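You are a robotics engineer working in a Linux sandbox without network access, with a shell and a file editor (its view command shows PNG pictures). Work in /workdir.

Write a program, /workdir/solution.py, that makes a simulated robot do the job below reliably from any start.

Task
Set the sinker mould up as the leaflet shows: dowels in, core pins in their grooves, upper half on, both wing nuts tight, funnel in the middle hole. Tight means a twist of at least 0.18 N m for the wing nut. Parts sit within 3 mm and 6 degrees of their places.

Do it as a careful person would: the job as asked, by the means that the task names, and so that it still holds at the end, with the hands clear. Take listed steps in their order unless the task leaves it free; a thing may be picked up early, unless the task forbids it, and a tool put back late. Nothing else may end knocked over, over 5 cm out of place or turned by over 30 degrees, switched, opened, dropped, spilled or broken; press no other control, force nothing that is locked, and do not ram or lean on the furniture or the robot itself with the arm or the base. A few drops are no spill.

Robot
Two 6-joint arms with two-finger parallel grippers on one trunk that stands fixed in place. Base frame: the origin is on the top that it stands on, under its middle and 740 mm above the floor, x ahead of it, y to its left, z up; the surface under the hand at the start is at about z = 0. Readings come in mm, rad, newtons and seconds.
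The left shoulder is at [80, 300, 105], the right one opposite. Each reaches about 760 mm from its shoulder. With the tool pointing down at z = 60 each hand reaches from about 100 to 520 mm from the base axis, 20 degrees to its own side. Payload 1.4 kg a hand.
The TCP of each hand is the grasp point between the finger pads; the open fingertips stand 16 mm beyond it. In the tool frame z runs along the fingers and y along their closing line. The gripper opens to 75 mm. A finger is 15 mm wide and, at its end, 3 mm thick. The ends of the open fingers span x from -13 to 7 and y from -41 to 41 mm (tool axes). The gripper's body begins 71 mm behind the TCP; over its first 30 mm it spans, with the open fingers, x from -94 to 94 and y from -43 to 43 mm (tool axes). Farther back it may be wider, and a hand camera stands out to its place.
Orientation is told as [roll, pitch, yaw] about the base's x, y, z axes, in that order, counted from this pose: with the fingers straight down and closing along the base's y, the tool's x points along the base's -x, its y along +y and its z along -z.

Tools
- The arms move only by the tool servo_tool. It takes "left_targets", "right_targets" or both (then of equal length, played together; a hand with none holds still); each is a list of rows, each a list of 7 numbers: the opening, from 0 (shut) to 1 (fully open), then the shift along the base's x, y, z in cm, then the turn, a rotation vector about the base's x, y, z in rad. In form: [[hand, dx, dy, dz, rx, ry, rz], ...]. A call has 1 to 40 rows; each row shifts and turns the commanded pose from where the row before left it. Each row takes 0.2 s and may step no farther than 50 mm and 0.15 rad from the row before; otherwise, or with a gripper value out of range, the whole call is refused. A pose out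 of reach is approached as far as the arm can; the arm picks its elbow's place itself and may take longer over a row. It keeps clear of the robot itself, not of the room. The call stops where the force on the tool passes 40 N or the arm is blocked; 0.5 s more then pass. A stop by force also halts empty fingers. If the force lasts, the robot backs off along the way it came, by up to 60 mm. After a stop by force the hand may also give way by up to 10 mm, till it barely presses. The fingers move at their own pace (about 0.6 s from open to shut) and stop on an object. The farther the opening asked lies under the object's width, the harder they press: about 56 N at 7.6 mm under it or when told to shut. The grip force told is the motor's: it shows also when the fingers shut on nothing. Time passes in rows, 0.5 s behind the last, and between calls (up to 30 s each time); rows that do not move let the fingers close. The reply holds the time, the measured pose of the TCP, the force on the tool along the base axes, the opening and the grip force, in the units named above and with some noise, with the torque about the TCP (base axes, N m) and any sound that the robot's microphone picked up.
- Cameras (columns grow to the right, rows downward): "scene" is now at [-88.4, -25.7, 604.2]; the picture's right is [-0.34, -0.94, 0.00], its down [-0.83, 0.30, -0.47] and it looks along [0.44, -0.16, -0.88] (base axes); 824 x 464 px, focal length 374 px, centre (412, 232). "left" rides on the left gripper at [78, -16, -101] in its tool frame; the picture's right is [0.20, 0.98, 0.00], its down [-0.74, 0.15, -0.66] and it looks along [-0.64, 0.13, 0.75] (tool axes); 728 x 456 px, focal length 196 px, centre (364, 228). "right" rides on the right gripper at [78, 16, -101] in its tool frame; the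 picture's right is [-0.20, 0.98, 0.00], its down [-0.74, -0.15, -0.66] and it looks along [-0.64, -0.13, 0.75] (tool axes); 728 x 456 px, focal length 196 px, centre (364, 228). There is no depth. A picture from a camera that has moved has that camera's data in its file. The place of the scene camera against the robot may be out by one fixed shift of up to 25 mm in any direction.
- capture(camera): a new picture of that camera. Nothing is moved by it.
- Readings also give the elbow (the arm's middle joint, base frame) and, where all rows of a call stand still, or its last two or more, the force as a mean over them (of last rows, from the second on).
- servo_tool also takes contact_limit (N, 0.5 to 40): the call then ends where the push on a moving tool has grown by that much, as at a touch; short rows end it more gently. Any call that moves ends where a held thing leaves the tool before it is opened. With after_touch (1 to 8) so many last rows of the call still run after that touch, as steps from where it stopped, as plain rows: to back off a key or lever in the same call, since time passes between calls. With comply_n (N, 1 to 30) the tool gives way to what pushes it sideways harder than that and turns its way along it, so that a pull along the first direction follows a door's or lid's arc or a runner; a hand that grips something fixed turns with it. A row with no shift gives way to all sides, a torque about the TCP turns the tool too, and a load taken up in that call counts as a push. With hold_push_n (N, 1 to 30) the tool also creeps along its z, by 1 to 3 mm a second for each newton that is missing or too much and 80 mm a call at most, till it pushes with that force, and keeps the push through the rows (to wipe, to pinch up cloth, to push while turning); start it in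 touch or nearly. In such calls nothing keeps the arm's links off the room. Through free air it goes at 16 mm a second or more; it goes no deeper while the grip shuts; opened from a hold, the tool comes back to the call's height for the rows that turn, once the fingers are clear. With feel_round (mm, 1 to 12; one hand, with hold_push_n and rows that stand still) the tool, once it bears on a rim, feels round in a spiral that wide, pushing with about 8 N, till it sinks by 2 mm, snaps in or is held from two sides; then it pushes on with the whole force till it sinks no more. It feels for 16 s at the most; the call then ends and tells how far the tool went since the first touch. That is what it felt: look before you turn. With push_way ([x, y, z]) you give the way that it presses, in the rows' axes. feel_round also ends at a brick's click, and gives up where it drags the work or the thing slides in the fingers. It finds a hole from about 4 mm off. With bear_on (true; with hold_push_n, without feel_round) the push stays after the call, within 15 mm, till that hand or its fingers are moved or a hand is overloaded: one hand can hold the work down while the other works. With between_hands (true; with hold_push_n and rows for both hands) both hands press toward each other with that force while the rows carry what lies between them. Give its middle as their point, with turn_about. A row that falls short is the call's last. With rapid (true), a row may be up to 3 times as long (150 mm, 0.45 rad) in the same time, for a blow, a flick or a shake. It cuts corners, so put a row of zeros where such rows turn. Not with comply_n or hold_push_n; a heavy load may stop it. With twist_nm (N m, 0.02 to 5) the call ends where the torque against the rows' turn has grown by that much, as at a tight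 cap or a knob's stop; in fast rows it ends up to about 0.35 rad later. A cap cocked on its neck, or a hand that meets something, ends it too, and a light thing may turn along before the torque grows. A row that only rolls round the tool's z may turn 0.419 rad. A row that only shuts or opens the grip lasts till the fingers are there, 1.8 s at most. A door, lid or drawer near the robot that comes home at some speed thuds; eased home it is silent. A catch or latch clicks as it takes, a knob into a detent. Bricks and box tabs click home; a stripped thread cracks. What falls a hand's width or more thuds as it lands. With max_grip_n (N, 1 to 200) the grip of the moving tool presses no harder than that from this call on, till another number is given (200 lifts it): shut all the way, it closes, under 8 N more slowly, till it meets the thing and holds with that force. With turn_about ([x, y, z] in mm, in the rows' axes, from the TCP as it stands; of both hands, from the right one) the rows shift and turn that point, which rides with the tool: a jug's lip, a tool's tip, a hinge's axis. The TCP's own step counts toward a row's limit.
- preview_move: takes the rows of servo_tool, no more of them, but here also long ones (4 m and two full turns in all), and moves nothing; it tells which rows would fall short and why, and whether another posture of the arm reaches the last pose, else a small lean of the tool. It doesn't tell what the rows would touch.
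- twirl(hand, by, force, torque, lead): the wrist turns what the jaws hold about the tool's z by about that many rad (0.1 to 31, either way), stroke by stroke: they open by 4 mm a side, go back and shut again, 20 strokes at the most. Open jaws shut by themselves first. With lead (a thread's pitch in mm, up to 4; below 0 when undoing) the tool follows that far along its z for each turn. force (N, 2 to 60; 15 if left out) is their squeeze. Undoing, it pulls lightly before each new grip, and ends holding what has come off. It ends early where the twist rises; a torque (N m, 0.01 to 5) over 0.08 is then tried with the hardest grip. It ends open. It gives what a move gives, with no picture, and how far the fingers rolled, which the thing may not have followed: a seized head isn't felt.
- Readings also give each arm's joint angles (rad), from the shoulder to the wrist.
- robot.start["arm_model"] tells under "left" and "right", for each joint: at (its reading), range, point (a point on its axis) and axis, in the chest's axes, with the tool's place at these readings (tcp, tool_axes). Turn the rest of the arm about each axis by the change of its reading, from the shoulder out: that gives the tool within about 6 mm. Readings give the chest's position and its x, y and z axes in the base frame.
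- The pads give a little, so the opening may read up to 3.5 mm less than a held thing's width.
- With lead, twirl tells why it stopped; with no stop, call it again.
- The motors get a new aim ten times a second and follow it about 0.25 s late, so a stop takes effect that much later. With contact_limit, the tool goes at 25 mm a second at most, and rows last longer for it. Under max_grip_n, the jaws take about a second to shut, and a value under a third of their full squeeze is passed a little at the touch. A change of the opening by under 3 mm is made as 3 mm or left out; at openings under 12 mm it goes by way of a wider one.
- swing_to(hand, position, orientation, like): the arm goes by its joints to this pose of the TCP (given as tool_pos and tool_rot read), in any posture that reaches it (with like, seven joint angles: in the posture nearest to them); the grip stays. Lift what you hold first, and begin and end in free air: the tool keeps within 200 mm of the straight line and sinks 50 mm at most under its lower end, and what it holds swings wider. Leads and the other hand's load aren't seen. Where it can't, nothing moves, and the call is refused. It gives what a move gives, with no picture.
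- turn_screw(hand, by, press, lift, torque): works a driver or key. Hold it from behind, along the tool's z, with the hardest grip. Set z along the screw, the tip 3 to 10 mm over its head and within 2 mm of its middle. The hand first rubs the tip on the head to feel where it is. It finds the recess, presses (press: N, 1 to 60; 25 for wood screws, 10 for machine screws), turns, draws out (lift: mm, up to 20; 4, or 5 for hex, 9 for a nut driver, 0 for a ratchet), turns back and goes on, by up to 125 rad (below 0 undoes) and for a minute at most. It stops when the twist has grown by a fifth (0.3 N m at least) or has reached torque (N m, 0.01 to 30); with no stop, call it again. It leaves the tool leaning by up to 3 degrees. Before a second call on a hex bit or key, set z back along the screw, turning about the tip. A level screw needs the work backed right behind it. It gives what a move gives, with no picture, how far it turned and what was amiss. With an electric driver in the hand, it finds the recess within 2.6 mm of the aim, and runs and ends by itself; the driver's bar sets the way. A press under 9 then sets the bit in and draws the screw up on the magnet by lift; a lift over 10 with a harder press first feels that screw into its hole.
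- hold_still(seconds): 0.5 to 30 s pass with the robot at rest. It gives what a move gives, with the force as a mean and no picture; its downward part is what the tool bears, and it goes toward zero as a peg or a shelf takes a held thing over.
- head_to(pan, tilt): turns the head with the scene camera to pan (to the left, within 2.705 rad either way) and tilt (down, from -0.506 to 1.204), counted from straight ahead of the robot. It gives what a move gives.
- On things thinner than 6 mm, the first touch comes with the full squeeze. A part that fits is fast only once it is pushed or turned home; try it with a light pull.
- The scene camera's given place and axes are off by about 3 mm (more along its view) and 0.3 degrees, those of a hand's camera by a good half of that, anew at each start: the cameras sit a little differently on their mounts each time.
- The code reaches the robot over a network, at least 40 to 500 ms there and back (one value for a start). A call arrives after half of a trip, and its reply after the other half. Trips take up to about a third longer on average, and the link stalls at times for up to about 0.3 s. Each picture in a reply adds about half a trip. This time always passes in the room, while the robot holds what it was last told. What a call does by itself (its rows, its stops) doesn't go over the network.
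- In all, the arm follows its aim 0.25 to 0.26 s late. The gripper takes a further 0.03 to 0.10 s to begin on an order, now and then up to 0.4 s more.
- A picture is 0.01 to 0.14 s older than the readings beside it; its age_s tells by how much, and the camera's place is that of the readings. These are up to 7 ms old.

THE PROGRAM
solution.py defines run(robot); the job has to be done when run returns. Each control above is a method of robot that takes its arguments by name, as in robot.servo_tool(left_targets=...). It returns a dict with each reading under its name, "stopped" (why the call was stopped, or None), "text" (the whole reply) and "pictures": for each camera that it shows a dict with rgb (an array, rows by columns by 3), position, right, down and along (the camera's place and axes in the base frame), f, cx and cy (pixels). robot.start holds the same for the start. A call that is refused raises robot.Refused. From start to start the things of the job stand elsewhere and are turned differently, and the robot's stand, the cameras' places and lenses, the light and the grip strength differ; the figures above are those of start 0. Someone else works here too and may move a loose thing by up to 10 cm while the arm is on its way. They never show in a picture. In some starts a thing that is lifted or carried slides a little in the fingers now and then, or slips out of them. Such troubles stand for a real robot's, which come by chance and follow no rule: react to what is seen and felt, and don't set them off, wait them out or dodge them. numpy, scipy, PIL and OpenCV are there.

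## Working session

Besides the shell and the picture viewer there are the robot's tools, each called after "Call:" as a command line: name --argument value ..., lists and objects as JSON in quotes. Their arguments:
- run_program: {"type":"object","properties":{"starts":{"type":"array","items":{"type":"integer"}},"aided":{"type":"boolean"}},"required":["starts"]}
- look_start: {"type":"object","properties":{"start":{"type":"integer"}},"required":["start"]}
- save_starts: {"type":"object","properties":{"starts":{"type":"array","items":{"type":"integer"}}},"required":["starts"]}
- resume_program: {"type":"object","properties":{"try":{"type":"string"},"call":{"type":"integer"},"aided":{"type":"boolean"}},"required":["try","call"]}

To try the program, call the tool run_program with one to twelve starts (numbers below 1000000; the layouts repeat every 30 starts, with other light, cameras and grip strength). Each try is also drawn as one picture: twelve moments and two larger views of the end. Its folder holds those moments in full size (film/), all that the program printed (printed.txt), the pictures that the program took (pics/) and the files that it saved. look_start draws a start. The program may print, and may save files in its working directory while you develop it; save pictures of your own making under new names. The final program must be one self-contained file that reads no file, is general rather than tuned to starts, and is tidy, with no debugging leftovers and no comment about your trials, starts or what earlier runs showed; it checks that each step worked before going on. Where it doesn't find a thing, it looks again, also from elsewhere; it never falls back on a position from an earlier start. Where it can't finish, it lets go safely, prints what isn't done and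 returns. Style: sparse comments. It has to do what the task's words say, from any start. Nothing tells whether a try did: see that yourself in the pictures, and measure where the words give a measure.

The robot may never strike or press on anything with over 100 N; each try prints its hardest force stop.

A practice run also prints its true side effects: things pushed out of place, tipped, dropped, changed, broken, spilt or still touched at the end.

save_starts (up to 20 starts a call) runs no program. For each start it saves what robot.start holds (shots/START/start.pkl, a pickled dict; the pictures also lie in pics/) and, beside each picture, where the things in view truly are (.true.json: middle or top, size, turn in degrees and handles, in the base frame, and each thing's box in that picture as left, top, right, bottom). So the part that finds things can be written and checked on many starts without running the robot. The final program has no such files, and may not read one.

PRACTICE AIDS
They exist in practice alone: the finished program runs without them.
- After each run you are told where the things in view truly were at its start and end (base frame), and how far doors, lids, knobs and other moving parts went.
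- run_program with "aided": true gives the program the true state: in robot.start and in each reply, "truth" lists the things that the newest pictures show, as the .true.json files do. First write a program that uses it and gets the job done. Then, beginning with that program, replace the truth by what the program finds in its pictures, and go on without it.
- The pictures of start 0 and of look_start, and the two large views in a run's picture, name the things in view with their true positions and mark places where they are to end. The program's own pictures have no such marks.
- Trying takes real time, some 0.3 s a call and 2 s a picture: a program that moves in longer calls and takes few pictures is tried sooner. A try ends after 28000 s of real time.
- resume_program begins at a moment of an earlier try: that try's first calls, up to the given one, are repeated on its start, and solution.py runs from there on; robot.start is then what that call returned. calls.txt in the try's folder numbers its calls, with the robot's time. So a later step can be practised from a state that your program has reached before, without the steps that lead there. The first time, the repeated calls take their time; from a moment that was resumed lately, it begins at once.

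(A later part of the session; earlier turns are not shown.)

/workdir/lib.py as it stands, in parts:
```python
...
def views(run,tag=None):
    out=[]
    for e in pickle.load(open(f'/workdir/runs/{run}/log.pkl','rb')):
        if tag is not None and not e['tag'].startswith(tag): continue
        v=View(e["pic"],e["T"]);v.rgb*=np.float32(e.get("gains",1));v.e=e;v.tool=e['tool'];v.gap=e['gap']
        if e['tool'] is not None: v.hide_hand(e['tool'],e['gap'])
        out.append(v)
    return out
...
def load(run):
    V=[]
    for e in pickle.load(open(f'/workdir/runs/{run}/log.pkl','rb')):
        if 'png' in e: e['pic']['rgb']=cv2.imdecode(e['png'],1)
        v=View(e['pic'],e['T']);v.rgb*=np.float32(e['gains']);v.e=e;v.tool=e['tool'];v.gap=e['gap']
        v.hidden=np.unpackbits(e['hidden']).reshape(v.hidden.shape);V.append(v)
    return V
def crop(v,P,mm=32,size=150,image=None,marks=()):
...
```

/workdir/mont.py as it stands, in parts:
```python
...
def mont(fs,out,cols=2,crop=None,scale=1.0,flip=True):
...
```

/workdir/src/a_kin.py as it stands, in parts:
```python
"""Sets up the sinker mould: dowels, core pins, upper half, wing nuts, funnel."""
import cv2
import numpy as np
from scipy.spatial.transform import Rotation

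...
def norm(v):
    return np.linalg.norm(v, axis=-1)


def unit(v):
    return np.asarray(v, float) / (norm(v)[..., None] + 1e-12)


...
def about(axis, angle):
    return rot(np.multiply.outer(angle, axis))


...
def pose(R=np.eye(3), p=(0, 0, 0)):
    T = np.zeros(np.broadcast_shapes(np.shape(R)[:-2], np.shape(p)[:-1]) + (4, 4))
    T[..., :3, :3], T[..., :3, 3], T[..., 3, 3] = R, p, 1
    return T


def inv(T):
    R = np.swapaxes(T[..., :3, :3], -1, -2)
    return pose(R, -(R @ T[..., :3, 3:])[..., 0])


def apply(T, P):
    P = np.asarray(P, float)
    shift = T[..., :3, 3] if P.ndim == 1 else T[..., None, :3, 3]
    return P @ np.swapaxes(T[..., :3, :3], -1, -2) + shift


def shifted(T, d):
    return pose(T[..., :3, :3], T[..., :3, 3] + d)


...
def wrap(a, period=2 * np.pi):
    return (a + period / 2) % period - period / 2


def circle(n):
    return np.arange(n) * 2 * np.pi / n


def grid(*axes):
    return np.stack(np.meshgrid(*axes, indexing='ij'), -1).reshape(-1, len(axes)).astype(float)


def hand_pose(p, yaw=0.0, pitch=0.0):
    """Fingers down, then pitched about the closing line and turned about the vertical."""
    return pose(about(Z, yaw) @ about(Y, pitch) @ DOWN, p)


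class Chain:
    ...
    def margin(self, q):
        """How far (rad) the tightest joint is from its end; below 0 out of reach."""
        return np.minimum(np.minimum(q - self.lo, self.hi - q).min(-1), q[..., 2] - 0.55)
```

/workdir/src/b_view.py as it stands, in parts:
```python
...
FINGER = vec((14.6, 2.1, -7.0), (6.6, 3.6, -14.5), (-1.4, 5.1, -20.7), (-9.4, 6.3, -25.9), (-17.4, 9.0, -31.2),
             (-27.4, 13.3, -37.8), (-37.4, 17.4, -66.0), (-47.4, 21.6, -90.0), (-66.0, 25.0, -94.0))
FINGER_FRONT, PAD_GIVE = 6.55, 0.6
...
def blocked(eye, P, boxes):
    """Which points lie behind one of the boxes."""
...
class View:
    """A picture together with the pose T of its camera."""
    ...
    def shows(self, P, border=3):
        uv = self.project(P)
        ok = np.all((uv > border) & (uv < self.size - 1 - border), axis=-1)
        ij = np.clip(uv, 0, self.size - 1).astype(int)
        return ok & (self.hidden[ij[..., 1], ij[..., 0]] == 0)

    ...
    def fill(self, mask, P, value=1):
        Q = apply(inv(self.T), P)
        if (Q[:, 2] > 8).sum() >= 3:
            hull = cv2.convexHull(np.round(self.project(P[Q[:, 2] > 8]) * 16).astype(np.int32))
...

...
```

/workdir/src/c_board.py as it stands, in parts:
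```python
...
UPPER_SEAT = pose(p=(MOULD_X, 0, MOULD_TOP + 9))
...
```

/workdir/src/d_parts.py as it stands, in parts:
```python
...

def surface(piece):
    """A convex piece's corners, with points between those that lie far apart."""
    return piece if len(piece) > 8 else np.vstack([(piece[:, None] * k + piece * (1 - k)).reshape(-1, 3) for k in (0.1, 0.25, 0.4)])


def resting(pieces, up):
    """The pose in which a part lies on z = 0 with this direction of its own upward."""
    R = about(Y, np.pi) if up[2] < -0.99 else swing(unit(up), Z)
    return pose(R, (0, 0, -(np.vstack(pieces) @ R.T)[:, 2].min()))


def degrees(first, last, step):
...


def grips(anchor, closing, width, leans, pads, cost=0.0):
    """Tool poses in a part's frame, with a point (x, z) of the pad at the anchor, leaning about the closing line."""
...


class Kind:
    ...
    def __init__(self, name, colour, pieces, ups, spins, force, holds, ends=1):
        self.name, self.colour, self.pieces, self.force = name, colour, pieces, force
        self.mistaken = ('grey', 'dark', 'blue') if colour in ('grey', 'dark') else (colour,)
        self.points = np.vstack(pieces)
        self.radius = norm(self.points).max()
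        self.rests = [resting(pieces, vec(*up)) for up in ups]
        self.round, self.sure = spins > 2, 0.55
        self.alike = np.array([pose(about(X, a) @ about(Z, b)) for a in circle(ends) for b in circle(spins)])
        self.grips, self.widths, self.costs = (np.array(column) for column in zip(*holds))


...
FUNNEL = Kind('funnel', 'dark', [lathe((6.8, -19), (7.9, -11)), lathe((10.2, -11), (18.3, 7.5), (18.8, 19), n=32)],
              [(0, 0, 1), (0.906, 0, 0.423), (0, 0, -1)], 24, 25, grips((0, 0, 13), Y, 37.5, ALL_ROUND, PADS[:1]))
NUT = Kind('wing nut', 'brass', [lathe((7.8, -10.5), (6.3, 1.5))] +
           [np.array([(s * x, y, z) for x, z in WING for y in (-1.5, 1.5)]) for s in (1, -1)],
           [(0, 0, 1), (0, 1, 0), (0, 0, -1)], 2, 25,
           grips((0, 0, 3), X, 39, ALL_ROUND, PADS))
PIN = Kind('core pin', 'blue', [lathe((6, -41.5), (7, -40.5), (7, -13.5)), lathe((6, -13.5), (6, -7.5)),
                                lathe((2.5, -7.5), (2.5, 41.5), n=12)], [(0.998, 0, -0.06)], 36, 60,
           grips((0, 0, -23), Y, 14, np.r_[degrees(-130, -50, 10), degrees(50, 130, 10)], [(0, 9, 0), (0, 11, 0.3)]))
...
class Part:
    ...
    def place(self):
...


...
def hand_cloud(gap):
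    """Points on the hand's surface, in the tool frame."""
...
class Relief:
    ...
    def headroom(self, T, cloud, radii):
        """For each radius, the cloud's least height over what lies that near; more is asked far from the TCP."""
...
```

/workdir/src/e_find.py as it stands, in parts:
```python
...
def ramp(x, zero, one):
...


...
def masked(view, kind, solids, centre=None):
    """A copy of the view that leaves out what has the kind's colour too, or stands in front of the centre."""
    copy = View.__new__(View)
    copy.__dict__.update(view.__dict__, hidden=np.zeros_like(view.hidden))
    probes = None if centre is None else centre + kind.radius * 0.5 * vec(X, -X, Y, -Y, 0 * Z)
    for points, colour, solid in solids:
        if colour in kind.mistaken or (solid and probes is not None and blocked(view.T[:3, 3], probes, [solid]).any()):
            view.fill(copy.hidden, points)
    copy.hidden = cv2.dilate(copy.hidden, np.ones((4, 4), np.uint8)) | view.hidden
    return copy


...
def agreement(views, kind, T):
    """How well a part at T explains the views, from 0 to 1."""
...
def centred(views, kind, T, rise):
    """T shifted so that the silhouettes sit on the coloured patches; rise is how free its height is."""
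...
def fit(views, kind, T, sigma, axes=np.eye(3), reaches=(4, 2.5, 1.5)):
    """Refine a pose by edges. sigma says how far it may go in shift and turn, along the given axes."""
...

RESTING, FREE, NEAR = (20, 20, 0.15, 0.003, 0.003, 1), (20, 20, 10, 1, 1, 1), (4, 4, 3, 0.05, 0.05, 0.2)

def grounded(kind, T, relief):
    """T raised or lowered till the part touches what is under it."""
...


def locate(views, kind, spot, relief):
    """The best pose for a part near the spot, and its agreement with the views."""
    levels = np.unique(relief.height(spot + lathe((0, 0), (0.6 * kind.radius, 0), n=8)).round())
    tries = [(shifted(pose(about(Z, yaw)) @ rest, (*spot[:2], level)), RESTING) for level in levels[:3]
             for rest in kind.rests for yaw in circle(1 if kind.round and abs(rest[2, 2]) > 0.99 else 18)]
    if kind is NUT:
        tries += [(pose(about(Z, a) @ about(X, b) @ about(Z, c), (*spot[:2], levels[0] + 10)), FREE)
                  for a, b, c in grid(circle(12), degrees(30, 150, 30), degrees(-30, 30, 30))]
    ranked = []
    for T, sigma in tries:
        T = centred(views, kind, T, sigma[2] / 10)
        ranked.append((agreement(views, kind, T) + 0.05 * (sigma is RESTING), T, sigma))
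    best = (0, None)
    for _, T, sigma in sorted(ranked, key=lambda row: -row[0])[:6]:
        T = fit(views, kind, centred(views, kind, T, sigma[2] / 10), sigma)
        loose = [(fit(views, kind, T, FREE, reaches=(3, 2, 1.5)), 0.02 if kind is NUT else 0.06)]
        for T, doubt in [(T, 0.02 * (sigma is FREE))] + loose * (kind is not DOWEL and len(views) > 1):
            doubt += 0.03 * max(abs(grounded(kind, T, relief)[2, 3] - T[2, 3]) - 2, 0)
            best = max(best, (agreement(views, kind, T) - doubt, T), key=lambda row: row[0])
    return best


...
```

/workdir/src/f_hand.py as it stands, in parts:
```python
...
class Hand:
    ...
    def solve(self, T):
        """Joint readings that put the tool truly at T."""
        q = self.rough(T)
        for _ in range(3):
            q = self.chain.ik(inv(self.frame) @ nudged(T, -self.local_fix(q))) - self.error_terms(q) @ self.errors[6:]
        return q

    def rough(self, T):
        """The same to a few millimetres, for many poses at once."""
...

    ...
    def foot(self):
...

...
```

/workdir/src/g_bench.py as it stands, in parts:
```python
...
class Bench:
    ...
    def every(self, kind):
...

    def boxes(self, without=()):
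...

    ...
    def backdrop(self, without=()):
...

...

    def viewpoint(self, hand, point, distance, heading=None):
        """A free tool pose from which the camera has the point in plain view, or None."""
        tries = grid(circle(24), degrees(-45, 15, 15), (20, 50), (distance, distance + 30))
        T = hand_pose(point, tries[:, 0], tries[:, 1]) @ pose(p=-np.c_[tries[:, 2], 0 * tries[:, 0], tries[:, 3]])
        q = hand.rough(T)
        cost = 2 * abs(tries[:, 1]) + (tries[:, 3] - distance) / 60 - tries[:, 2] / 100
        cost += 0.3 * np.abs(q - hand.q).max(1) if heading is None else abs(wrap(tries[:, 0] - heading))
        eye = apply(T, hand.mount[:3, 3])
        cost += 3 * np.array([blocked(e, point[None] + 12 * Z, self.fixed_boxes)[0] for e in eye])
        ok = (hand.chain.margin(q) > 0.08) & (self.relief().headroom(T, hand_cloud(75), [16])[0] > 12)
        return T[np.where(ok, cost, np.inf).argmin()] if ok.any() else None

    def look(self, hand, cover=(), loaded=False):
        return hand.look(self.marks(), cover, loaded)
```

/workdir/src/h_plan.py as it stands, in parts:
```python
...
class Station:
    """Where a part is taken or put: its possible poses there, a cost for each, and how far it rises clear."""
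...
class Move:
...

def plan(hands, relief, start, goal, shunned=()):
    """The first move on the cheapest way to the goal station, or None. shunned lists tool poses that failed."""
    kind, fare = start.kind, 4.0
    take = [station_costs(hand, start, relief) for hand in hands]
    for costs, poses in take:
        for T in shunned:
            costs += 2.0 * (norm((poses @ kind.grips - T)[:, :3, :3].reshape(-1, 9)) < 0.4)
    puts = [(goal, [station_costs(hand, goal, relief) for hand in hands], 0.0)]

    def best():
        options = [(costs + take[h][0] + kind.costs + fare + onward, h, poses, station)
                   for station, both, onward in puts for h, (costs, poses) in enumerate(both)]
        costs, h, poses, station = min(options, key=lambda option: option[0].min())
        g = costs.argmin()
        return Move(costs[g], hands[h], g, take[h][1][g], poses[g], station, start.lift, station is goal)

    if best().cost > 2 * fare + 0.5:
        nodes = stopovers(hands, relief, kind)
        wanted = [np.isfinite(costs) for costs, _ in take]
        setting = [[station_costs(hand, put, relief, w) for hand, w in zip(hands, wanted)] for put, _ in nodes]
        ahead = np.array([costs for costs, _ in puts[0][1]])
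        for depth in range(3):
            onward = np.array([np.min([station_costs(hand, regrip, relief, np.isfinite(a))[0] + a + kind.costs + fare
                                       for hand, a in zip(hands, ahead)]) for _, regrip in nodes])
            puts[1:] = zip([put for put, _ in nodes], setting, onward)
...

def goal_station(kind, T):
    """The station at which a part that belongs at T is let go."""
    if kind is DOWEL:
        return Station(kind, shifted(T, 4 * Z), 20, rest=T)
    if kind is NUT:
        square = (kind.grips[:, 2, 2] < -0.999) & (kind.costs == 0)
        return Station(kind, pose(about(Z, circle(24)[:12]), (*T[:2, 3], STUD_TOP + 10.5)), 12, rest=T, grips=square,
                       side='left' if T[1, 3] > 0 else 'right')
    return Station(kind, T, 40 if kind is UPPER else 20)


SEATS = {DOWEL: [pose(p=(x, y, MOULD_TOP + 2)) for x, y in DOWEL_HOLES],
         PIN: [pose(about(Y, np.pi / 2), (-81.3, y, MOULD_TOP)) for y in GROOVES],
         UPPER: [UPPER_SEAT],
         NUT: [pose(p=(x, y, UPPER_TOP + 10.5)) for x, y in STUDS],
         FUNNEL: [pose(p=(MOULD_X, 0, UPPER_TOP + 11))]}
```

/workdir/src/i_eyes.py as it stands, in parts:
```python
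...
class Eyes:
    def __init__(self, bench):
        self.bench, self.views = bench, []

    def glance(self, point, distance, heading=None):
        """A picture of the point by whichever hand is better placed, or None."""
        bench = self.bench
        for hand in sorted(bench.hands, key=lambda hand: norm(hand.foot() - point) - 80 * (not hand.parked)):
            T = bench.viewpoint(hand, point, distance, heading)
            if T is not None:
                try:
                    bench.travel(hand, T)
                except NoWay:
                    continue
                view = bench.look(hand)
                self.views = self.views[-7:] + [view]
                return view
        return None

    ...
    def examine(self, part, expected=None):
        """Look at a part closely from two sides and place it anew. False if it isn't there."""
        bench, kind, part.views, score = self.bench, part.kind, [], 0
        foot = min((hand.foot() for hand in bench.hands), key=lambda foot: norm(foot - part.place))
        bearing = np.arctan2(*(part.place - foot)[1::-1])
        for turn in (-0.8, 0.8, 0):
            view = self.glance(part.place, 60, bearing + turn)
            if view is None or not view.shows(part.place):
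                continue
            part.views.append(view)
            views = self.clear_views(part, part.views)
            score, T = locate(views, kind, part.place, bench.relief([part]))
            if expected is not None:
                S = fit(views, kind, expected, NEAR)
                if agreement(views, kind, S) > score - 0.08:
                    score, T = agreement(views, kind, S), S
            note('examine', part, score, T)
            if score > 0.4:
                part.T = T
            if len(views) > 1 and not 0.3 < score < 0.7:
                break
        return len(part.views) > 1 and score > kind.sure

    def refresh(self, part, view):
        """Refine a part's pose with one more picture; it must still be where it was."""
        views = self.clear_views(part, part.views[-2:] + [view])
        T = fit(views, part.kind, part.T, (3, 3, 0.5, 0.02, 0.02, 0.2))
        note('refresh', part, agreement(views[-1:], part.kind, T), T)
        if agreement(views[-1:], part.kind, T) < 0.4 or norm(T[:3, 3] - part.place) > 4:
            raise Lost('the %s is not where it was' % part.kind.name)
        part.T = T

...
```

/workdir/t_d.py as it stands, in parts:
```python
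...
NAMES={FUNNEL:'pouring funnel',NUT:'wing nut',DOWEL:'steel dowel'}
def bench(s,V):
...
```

View /workdir/pics/m.png

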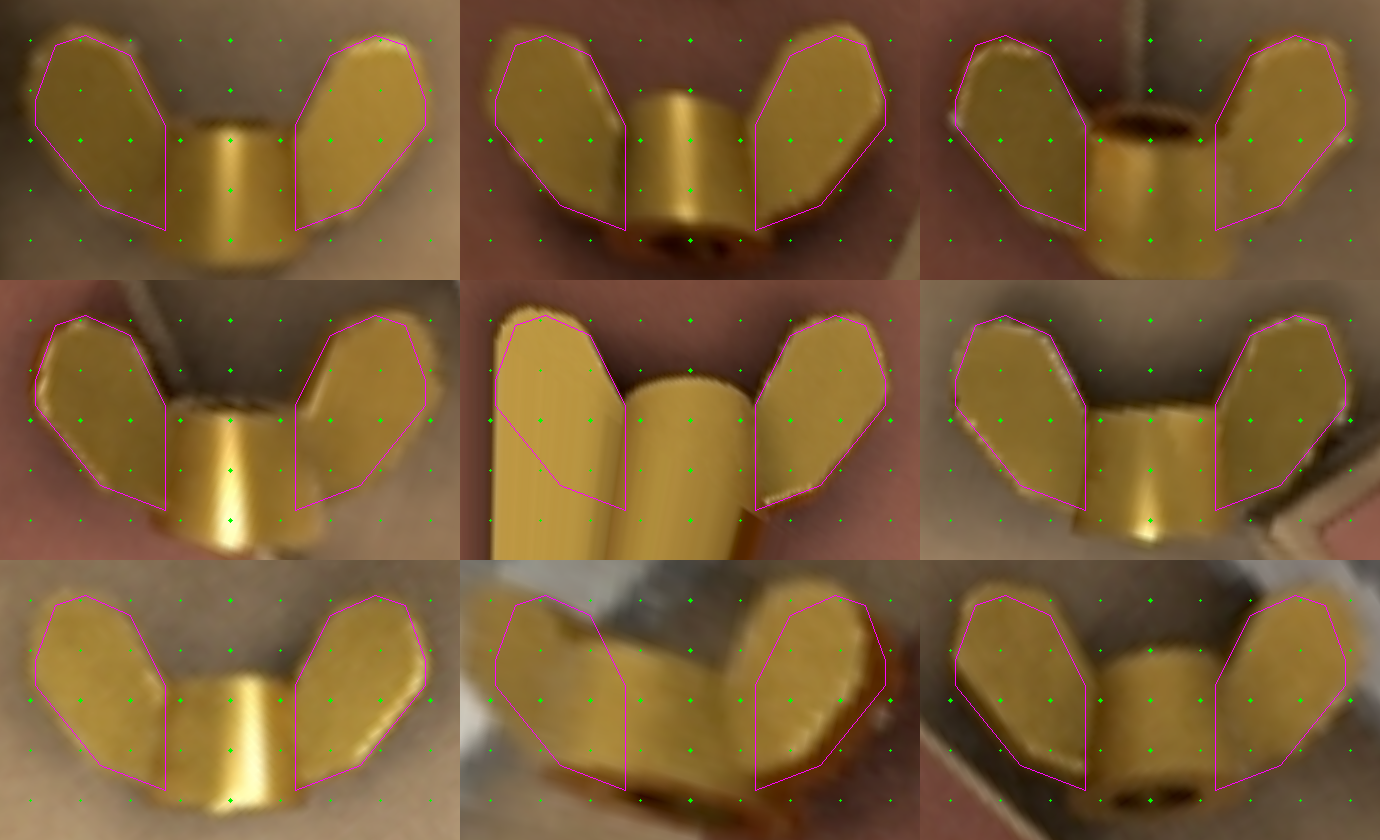

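```bash
cd /workdir
python3 - <<'E'
s=open('/workdir/src/a_kin.py').read()
s=s.replace("import cv2\nimport numpy as np\n","import copy\n\nimport cv2\nimport numpy as np\nfrom scipy.spatial import ConvexHull\n")
open('/workdir/src/a_kin.py','w').write(s)

s=open('/workdir/src/d_parts.py').read()
a=s.index("def surface("); b=s.index("def resting(")
s=s[:a]+'''def skin(piece, step):
    """Points about a step apart on a convex piece."""
    faces = ConvexHull(piece).equations
    P = grid(*(np.linspace(a, b, int((b - a) / step) + 2) for a, b in zip(piece.min(0), piece.max(0))))
    height = P @ faces[:, :3].T + faces[:, 3]
    face, height = faces[height.argmax(1), :3], height.max(1)
    return (P - height[:, None] * face)[abs(height) < 0.45 * step]


'''+s[b:]
s=s.replace("        self.rests = [","        self.cloud = np.vstack([skin(piece, 4 + self.radius / 10) for piece in pieces])\n        self.rests = [")
s=s.replace("grips((0, 0, 3), X, 39,","grips((0, 0, 3.5), X, 39,")
open('/workdir/src/d_parts.py','w').write(s)

s=open('/workdir/src/e_find.py').read()
s=s.replace("""    copy = View.__new__(View)
    copy.__dict__.update(view.__dict__, hidden=np.zeros_like(view.hidden))
""","""    out = copy.copy(view)
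    out.hidden = np.zeros_like(view.hidden)
""")
s=s.replace("view.fill(copy.hidden, points)","view.fill(out.hidden, points)").replace("""    copy.hidden = cv2.dilate(copy.hidden, np.ones((4, 4), np.uint8)) | view.hidden
    return copy""","""    out.hidden = cv2.dilate(out.hidden, np.ones((4, 4), np.uint8)) | view.hidden
    return out""")
s=s.replace("""        T = fit(views, kind, centred(views, kind, T, sigma[2] / 10), sigma)
""","""        T = centred(views, kind, T, sigma[2] / 10)
        if kind is NUT and sigma is RESTING and abs(T[2, 2]) < 0.1:
            T = fit(views, kind, T, ROLLING, np.c_[T[:3, 2], np.cross(Z, T[:3, 2]), Z])
        else:
            T = fit(views, kind, T, sigma)
""")
s=s.replace("RESTING, FREE, NEAR = (20, 20, 0.15, 0.003, 0.003, 1), (20, 20, 10, 1, 1, 1), (4, 4, 3, 0.05, 0.05, 0.2)",
"RESTING, ROLLING = (20, 20, 0.15, 0.003, 0.003, 1), (20, 20, 0.15, 0.2, 0.003, 1)\nFREE, NEAR = (20, 20, 10, 1, 1, 1), (4, 4, 3, 0.05, 0.05, 0.2)")
open('/workdir/src/e_find.py','w').write(s)

s=open('/workdir/src/g_bench.py').read()
a=s.index("    def viewpoint"); b=s.index("    def look(")
s=s[:a]+'''    def viewpoint(self, hand, point, distance, heading=None, earlier=()):
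        """A free tool pose with the point in plain view, or None. Without a heading: aslant, unlike earlier views."""
        tries = grid(circle(24), degrees(-45, 15, 15), (-15, 15, 50), (distance, distance + 20, distance + 45))
        T = hand_pose(point, tries[:, 0], tries[:, 1]) @ pose(p=-np.c_[tries[:, 2], 0 * tries[:, 0], tries[:, 3]])
        q, eye = hand.rough(T), apply(T, hand.mount[:3, 3])
        cost = abs(tries[:, 1]) + (tries[:, 3] - distance) / 60
        if heading is None:
            way = unit(eye - point)
            cost += 0.2 * np.abs(q - hand.q).max(1) + 3 * abs(np.arcsin(way[:, 2]) - 1.03)
            for view in earlier:
                cost += 3 * ramp(np.arccos(np.minimum(way @ unit(view.T[:3, 3] - point), 1)), 0.95, 0)
        else:
            cost += abs(tries[:, 1]) + abs(wrap(tries[:, 0] - heading)) - tries[:, 2] / 100
        others = [solid for solid in self.boxes() if np.any(abs(apply(inv(solid[0]), point)) > solid[1])]
        cost += 3 * blocked(point + 3 * Z, eye, others)
        ok = (hand.chain.margin(q) > 0.08) & (self.relief().headroom(T, hand_cloud(75), [16])[0] > 12)
        return T[np.where(ok, cost, np.inf).argmin()] if ok.any() else None

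'''+s[b:]
open('/workdir/src/g_bench.py','w').write(s)

s=open('/workdir/src/i_eyes.py').read()
s=s.replace("def glance(self, point, distance, heading=None):","def glance(self, point, distance, heading=None, earlier=()):")
s=s.replace("bench.viewpoint(hand, point, distance, heading)","bench.viewpoint(hand, point, distance, heading, earlier)")
s=s.replace("""                view = bench.look(hand)
                self.views = self.views[-7:] + [view]
                return view
""","""                if hand.opening < 1:
                    hand.grip(75)
                return bench.look(hand)
""")
s=s.replace("self.bench, self.views = bench, []","self.bench = bench")
s=s.replace("""        foot = min((hand.foot() for hand in bench.hands), key=lambda foot: norm(foot - part.place))
        bearing = np.arctan2(*(part.place - foot)[1::-1])
        for turn in (-0.8, 0.8, 0):
            view = self.glance(part.place, 60, bearing + turn)
""","""        for _ in range(3):
            view = self.glance(part.place, 45, None, part.views)
""")
s=s.replace("(3, 3, 0.5, 0.02, 0.02, 0.2))","(2, 2, 0.5, 0.02, 0.02, 0.1))")
s=s.replace("agreement(views[-1:], part.kind, T) < 0.4 or","agreement(views[-1:], part.kind, T) < 0.3 or")
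open('/workdir/src/i_eyes.py','w').write(s)

s=open('/workdir/src/h_plan.py').read()
s=s.replace("def plan(hands, relief, start, goal, shunned=()):","def plan(hands, relief, start, goal, shunned=(), direct=False):")
s=s.replace("    if best().cost > 2 * fare + 0.5:","    if not np.isfinite([costs for costs, _ in take]).any():\n        return None\n    if best().cost > 2 * fare + 0.5 and not direct:")
s=s.replace("def goal_station(",'''def pinched(kind, T):
    """A stand-in for the kind whose grips are all the ways to pinch it from above as it lies at T."""
    P, holds = np.vstack([skin(piece, 1.3) for piece in kind.pieces]) @ T[:3, :3].T, []
    xs, zs = np.arange(-20, 21, 2.0), np.arange(-20, 5, 2.0)
    places = grid(xs, [0], zs)
    for R in hand_pose((0, 0, 0), *grid(circle(24), degrees(-30, 30, 30)).T)[:, :3, :3]:
        Q = np.float32(P @ R)
        x, z = Q[:, 0] - np.float32(xs[:, None, None]), Q[:, 2] - np.float32(zs[:, None])
        between = (z < 15) & (x < FINGER_FRONT) & (x > np.interp(-z, -FINGER[:, 0], FINGER[:, 2]))
        reach = np.array([np.where(between, s * Q[:, 1], -50).max(-1) for s in (1, -1)])
        touch = [between & (s * Q[:, 1] > side[..., None] - 0.5) for s, side in zip((1, -1), reach)]
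        a, b = (np.float32(t) @ Q / np.maximum(t.sum(-1), 1)[..., None] for t in touch)
        skew = norm((a - b)[..., ::2]) / np.maximum(reach.sum(0), 1)
        near = np.ones((3, 3), np.uint8)
        most, least = (np.array([f(side, near) for side in reach]) for f in (cv2.dilate, cv2.erode))
        cost = 25 * cv2.dilate(skew, near) ** 2 + (reach - least).max(0) ** 2 / 2 + norm((a + b)[..., ::2]) / 20
        for k in np.flatnonzero((cost < 6) & (least.sum(0) > 2.5) & (most.sum(0) < 60)):
            high, low = most.reshape(2, -1)[:, k]
            grip = pose(T[:3, :3].T @ R) @ pose(p=places[k] + (high - low) / 2 * Y)
            holds.append((grip, 2 * np.ceil((high + low) / 2), cost.flat[k]))
    other = copy.copy(kind)
    other.grips, other.widths, other.costs = (np.array(column) for column in zip(*holds))
    other.alike = np.eye(4)[None]
    return other


def fetch(hands, relief, kind, T, shunned):
    """A move that only brings the part out to a free place, as it lies."""
    kind = pinched(kind, T)
    poses = [grounded(kind, pose(about(Z, yaw) @ T[:3, :3], spot), relief)
             for spot in free_spots(hands, relief, kind, 3) for yaw in circle(8)]
    return plan(hands, relief, Station(kind, T, 20), Station(kind, shifted(np.array(poses), 3 * Z), 20), shunned, True)


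def levelled(kind, T, relief):
    """A lying wing nut is gripped as if its wings were level, though it may have rolled a little."""
    if kind is NUT and abs(T[2, 2]) < 0.25 and abs(T[2, 0]) < 0.5:
        axis = unit(T[:3, 2] * (1, 1, 0))
        flat = pose(np.c_[np.cross(Z, axis), Z, axis], T[:3, 3] * (1, 1, 0) + (relief.height(T[:3, 3]) + 7.8) * Z)
        if abs(flat[2, 3] - T[2, 3]) < 2.5:
            return flat
    return T


def goal_station(''')
open('/workdir/src/h_plan.py','w').write(s)
E
cat > t_pl.py <<'E'
exec(open('t_d.py').read().split("if __name__")[0])
def show(T):
    yaw=np.degrees(np.arctan2(T[0,1]*-1,T[1,1])); 
    return '%d,%d,%d y%d p%d r%d'%(*T[:3,3],yaw,np.degrees(np.arcsin(-T[2,0])),np.degrees(np.arcsin(T[2,1])))
ims=[]
for s in map(int,sys.argv[1:]):
    V=load(f'010_start{s}'); B=bench(s,V); B.base[:2,3]=V[0].e['base'][:2,3]; solids=B.backdrop(); rel=B.relief()
    for t in [t for t in V[0].e['truth'] if t['name']==NAMES[NUT] or t['name']==NAMES[FUNNEL]]:
        kind=NUT if t['name']==NAMES[NUT] else FUNNEL
        c=t['centre']; near=sorted([v for v in V[1:] if v.shows(c)],key=lambda v:norm(v.T[:3,3]-c))[:4]
        sc,T=locate([masked(v,kind,solids,c) for v in near],kind,c,rel)
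        if sc>.6: B.parts.append(Part(kind,T)); B.parts[-1].views=near
    B.parts=[p for p in B.parts if p.kind is not PIN]; B.parts[0].T=UPPER_SEAT
    print('== start',s)
    for p in B.every(NUT):
        rel=B.relief([p]); t0=time.time()
        m=plan(B.hands,rel,Station(NUT,levelled(NUT,p.T,rel),20),goal_station(NUT,SEATS[NUT][0]))
        print(p.place.round(),np.degrees(np.arcsin(p.T[2,:3])).round(),m and ('%.1f'%m.cost,m.hand.side[0],show(m.start@m.grip),show(m.end@m.grip)),'t%.0f'%(time.time()-t0))
        if m is None or m.cost>20:
            t0=time.time(); m=fetch(B.hands,rel,NUT,p.T,())
            print('   fetch',m and ('%.1f'%m.cost,m.width,m.hand.side[0],show(m.start@m.grip),show(m.end@m.grip)),'t%.0f'%(time.time()-t0))
            if m:
                C=hand_cloud(m.width+6); C=apply(m.start@m.grip,C[C[:,2]>3])
                for v in p.views[:2]: ims.append(crop(v,p.place,35,260,marks=[C]))
mont(ims,'pics/m.png',4,None,1,False)
E
(python3 t_pl.py 0 3 9 13 15 17 19 21 22 25 2>&1)
```

```text
== start 0
[  17. -291.    8.] [ 4. 86. -0.] None t0
   fetch ('4.7', np.float32(14.0), 'r', '21,-286,25 y89 p0 r0', '74,-236,42 y89 p0 r0') t2
[ -41. -241.   22.] [-1. 89. -0.] ('12.3', 'r', '-48,-237,30 y-25 p37 r0', '70,-247,35 y-89 p-42 r0') t0
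== start 3
[-168. -154.    9.] [21. 67.  8.] None t0
   fetch ('4.6', np.float32(14.0), 'r', '-171,-149,28 y0 p0 r0', '-206,-99,32 y44 p0 r0') t2
[-157. -268.   10.] [-30.  53.  19.] None t0
   fetch ('5.7', np.float32(12.0), 'r', '-143,-262,29 y60 p0 r0', '-186,-93,33 y60 p0 r0') t1
== start 9
[  76. -262.   22.] [-17.  73.  -1.] ('12.0', 'r', '76,-256,31 y93 p-22 r0', '40,-107,35 y90 p47 r0') t0
[ 158. -169.   10.] [24. 59. 19.] None t0
   fetch ('7.3', np.float32(28.0), 'r', '157,-174,29 y119 p0 r0', '29,-245,47 y119 p0 r0') t2
== start 13
[ 103. -272.   10.] [28. 55. 20.] None t0
   fetch ('5.6', np.float32(16.0), 'r', '102,-279,29 y-59 p0 r0', '76,-235,47 y75 p0 r0') t1
[  20. -281.    9.] [-21.  66.  10.] None t0
   fetch ('5.2', np.float32(14.0), 'r', '20,-290,29 y59 p0 r0', '-209,40,32 y59 p0 r0') t2
== start 15
[146.  -4.  22.] [20. 70. -0.] ('12.7', 'r', '139,-11,29 y48 p45 r0', '109,-335,24 y90 p-24 r0') t0
[ 165. -208.   10.] [  0.  -0. -90.] None t0
   fetch ('5.8', np.float32(16.0), 'r', '163,-206,30 y119 p0 r0', '-198,-38,33 y29 p0 r0') t2
== start 17
[ 122. -134.   22.] [ 0. 90.  0.] ('18.0', 'r', '124,-133,31 y13 p15 r0', '-58,-29,87 y60 p15 r0') t1
[-153. -279.    8.] [-2. 88.  0.] None t0
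   fetch ('5.0', np.float32(18.0), 'r', '-156,-278,27 y75 p0 r0', '-203,-98,30 y75 p0 r0') t2
== start 19
[  64. -281.    8.] [-23.  65.   8.] None t0
   fetch ('5.0', np.float32(14.0), 'r', '63,-289,28 y44 p0 r0', '-200,32,32 y44 p0 r0') t2
[ 135. -233.   22.] [ 1. 89. -0.] ('12.3', 'r', '130,-240,30 y61 p37 r0', '50,-247,35 y-89 p-42 r0') t0
== start 21
[172.  21.   8.] [13. 77. -1.] None t0
   fetch ('6.9', np.float32(20.0), 'r', '163,24,25 y0 p29 r0', '51,-243,42 y44 p29 r0') t2
[ -42. -311.    8.] [ 0. 90.  0.] ('12.0', 'r', '-43,-317,17 y-105 p-30 r0', '-86,-344,20 y30 p49 r0') t0
== start 22
[ -99. -280.   11.] [-0. -0. 90.] ('12.3', 'r', '-99,-284,24 y72 p30 r0', '-212,-33,24 y60 p29 r0') t0
[  -9. -162.   22.] [ 0. 90. -0.] ('12.4', 'r', '-4,-165,30 y-36 p-14 r0', '56,-245,35 y60 p55 r0') t0
== start 25
[136. -50.  22.] [-1. 89.  0.] ('13.2', 'r', '132,-57,30 y66 p37 r0', '60,-247,35 y-89 p-42 r0') t0
[   2. -273.   11.] [-30.  53.  20.] None t0
   fetch ('5.7', np.float32(14.0), 'r', '5,-257,30 y105 p0 r0', '-191,-113,33 y-30 p0 r0') t1
```

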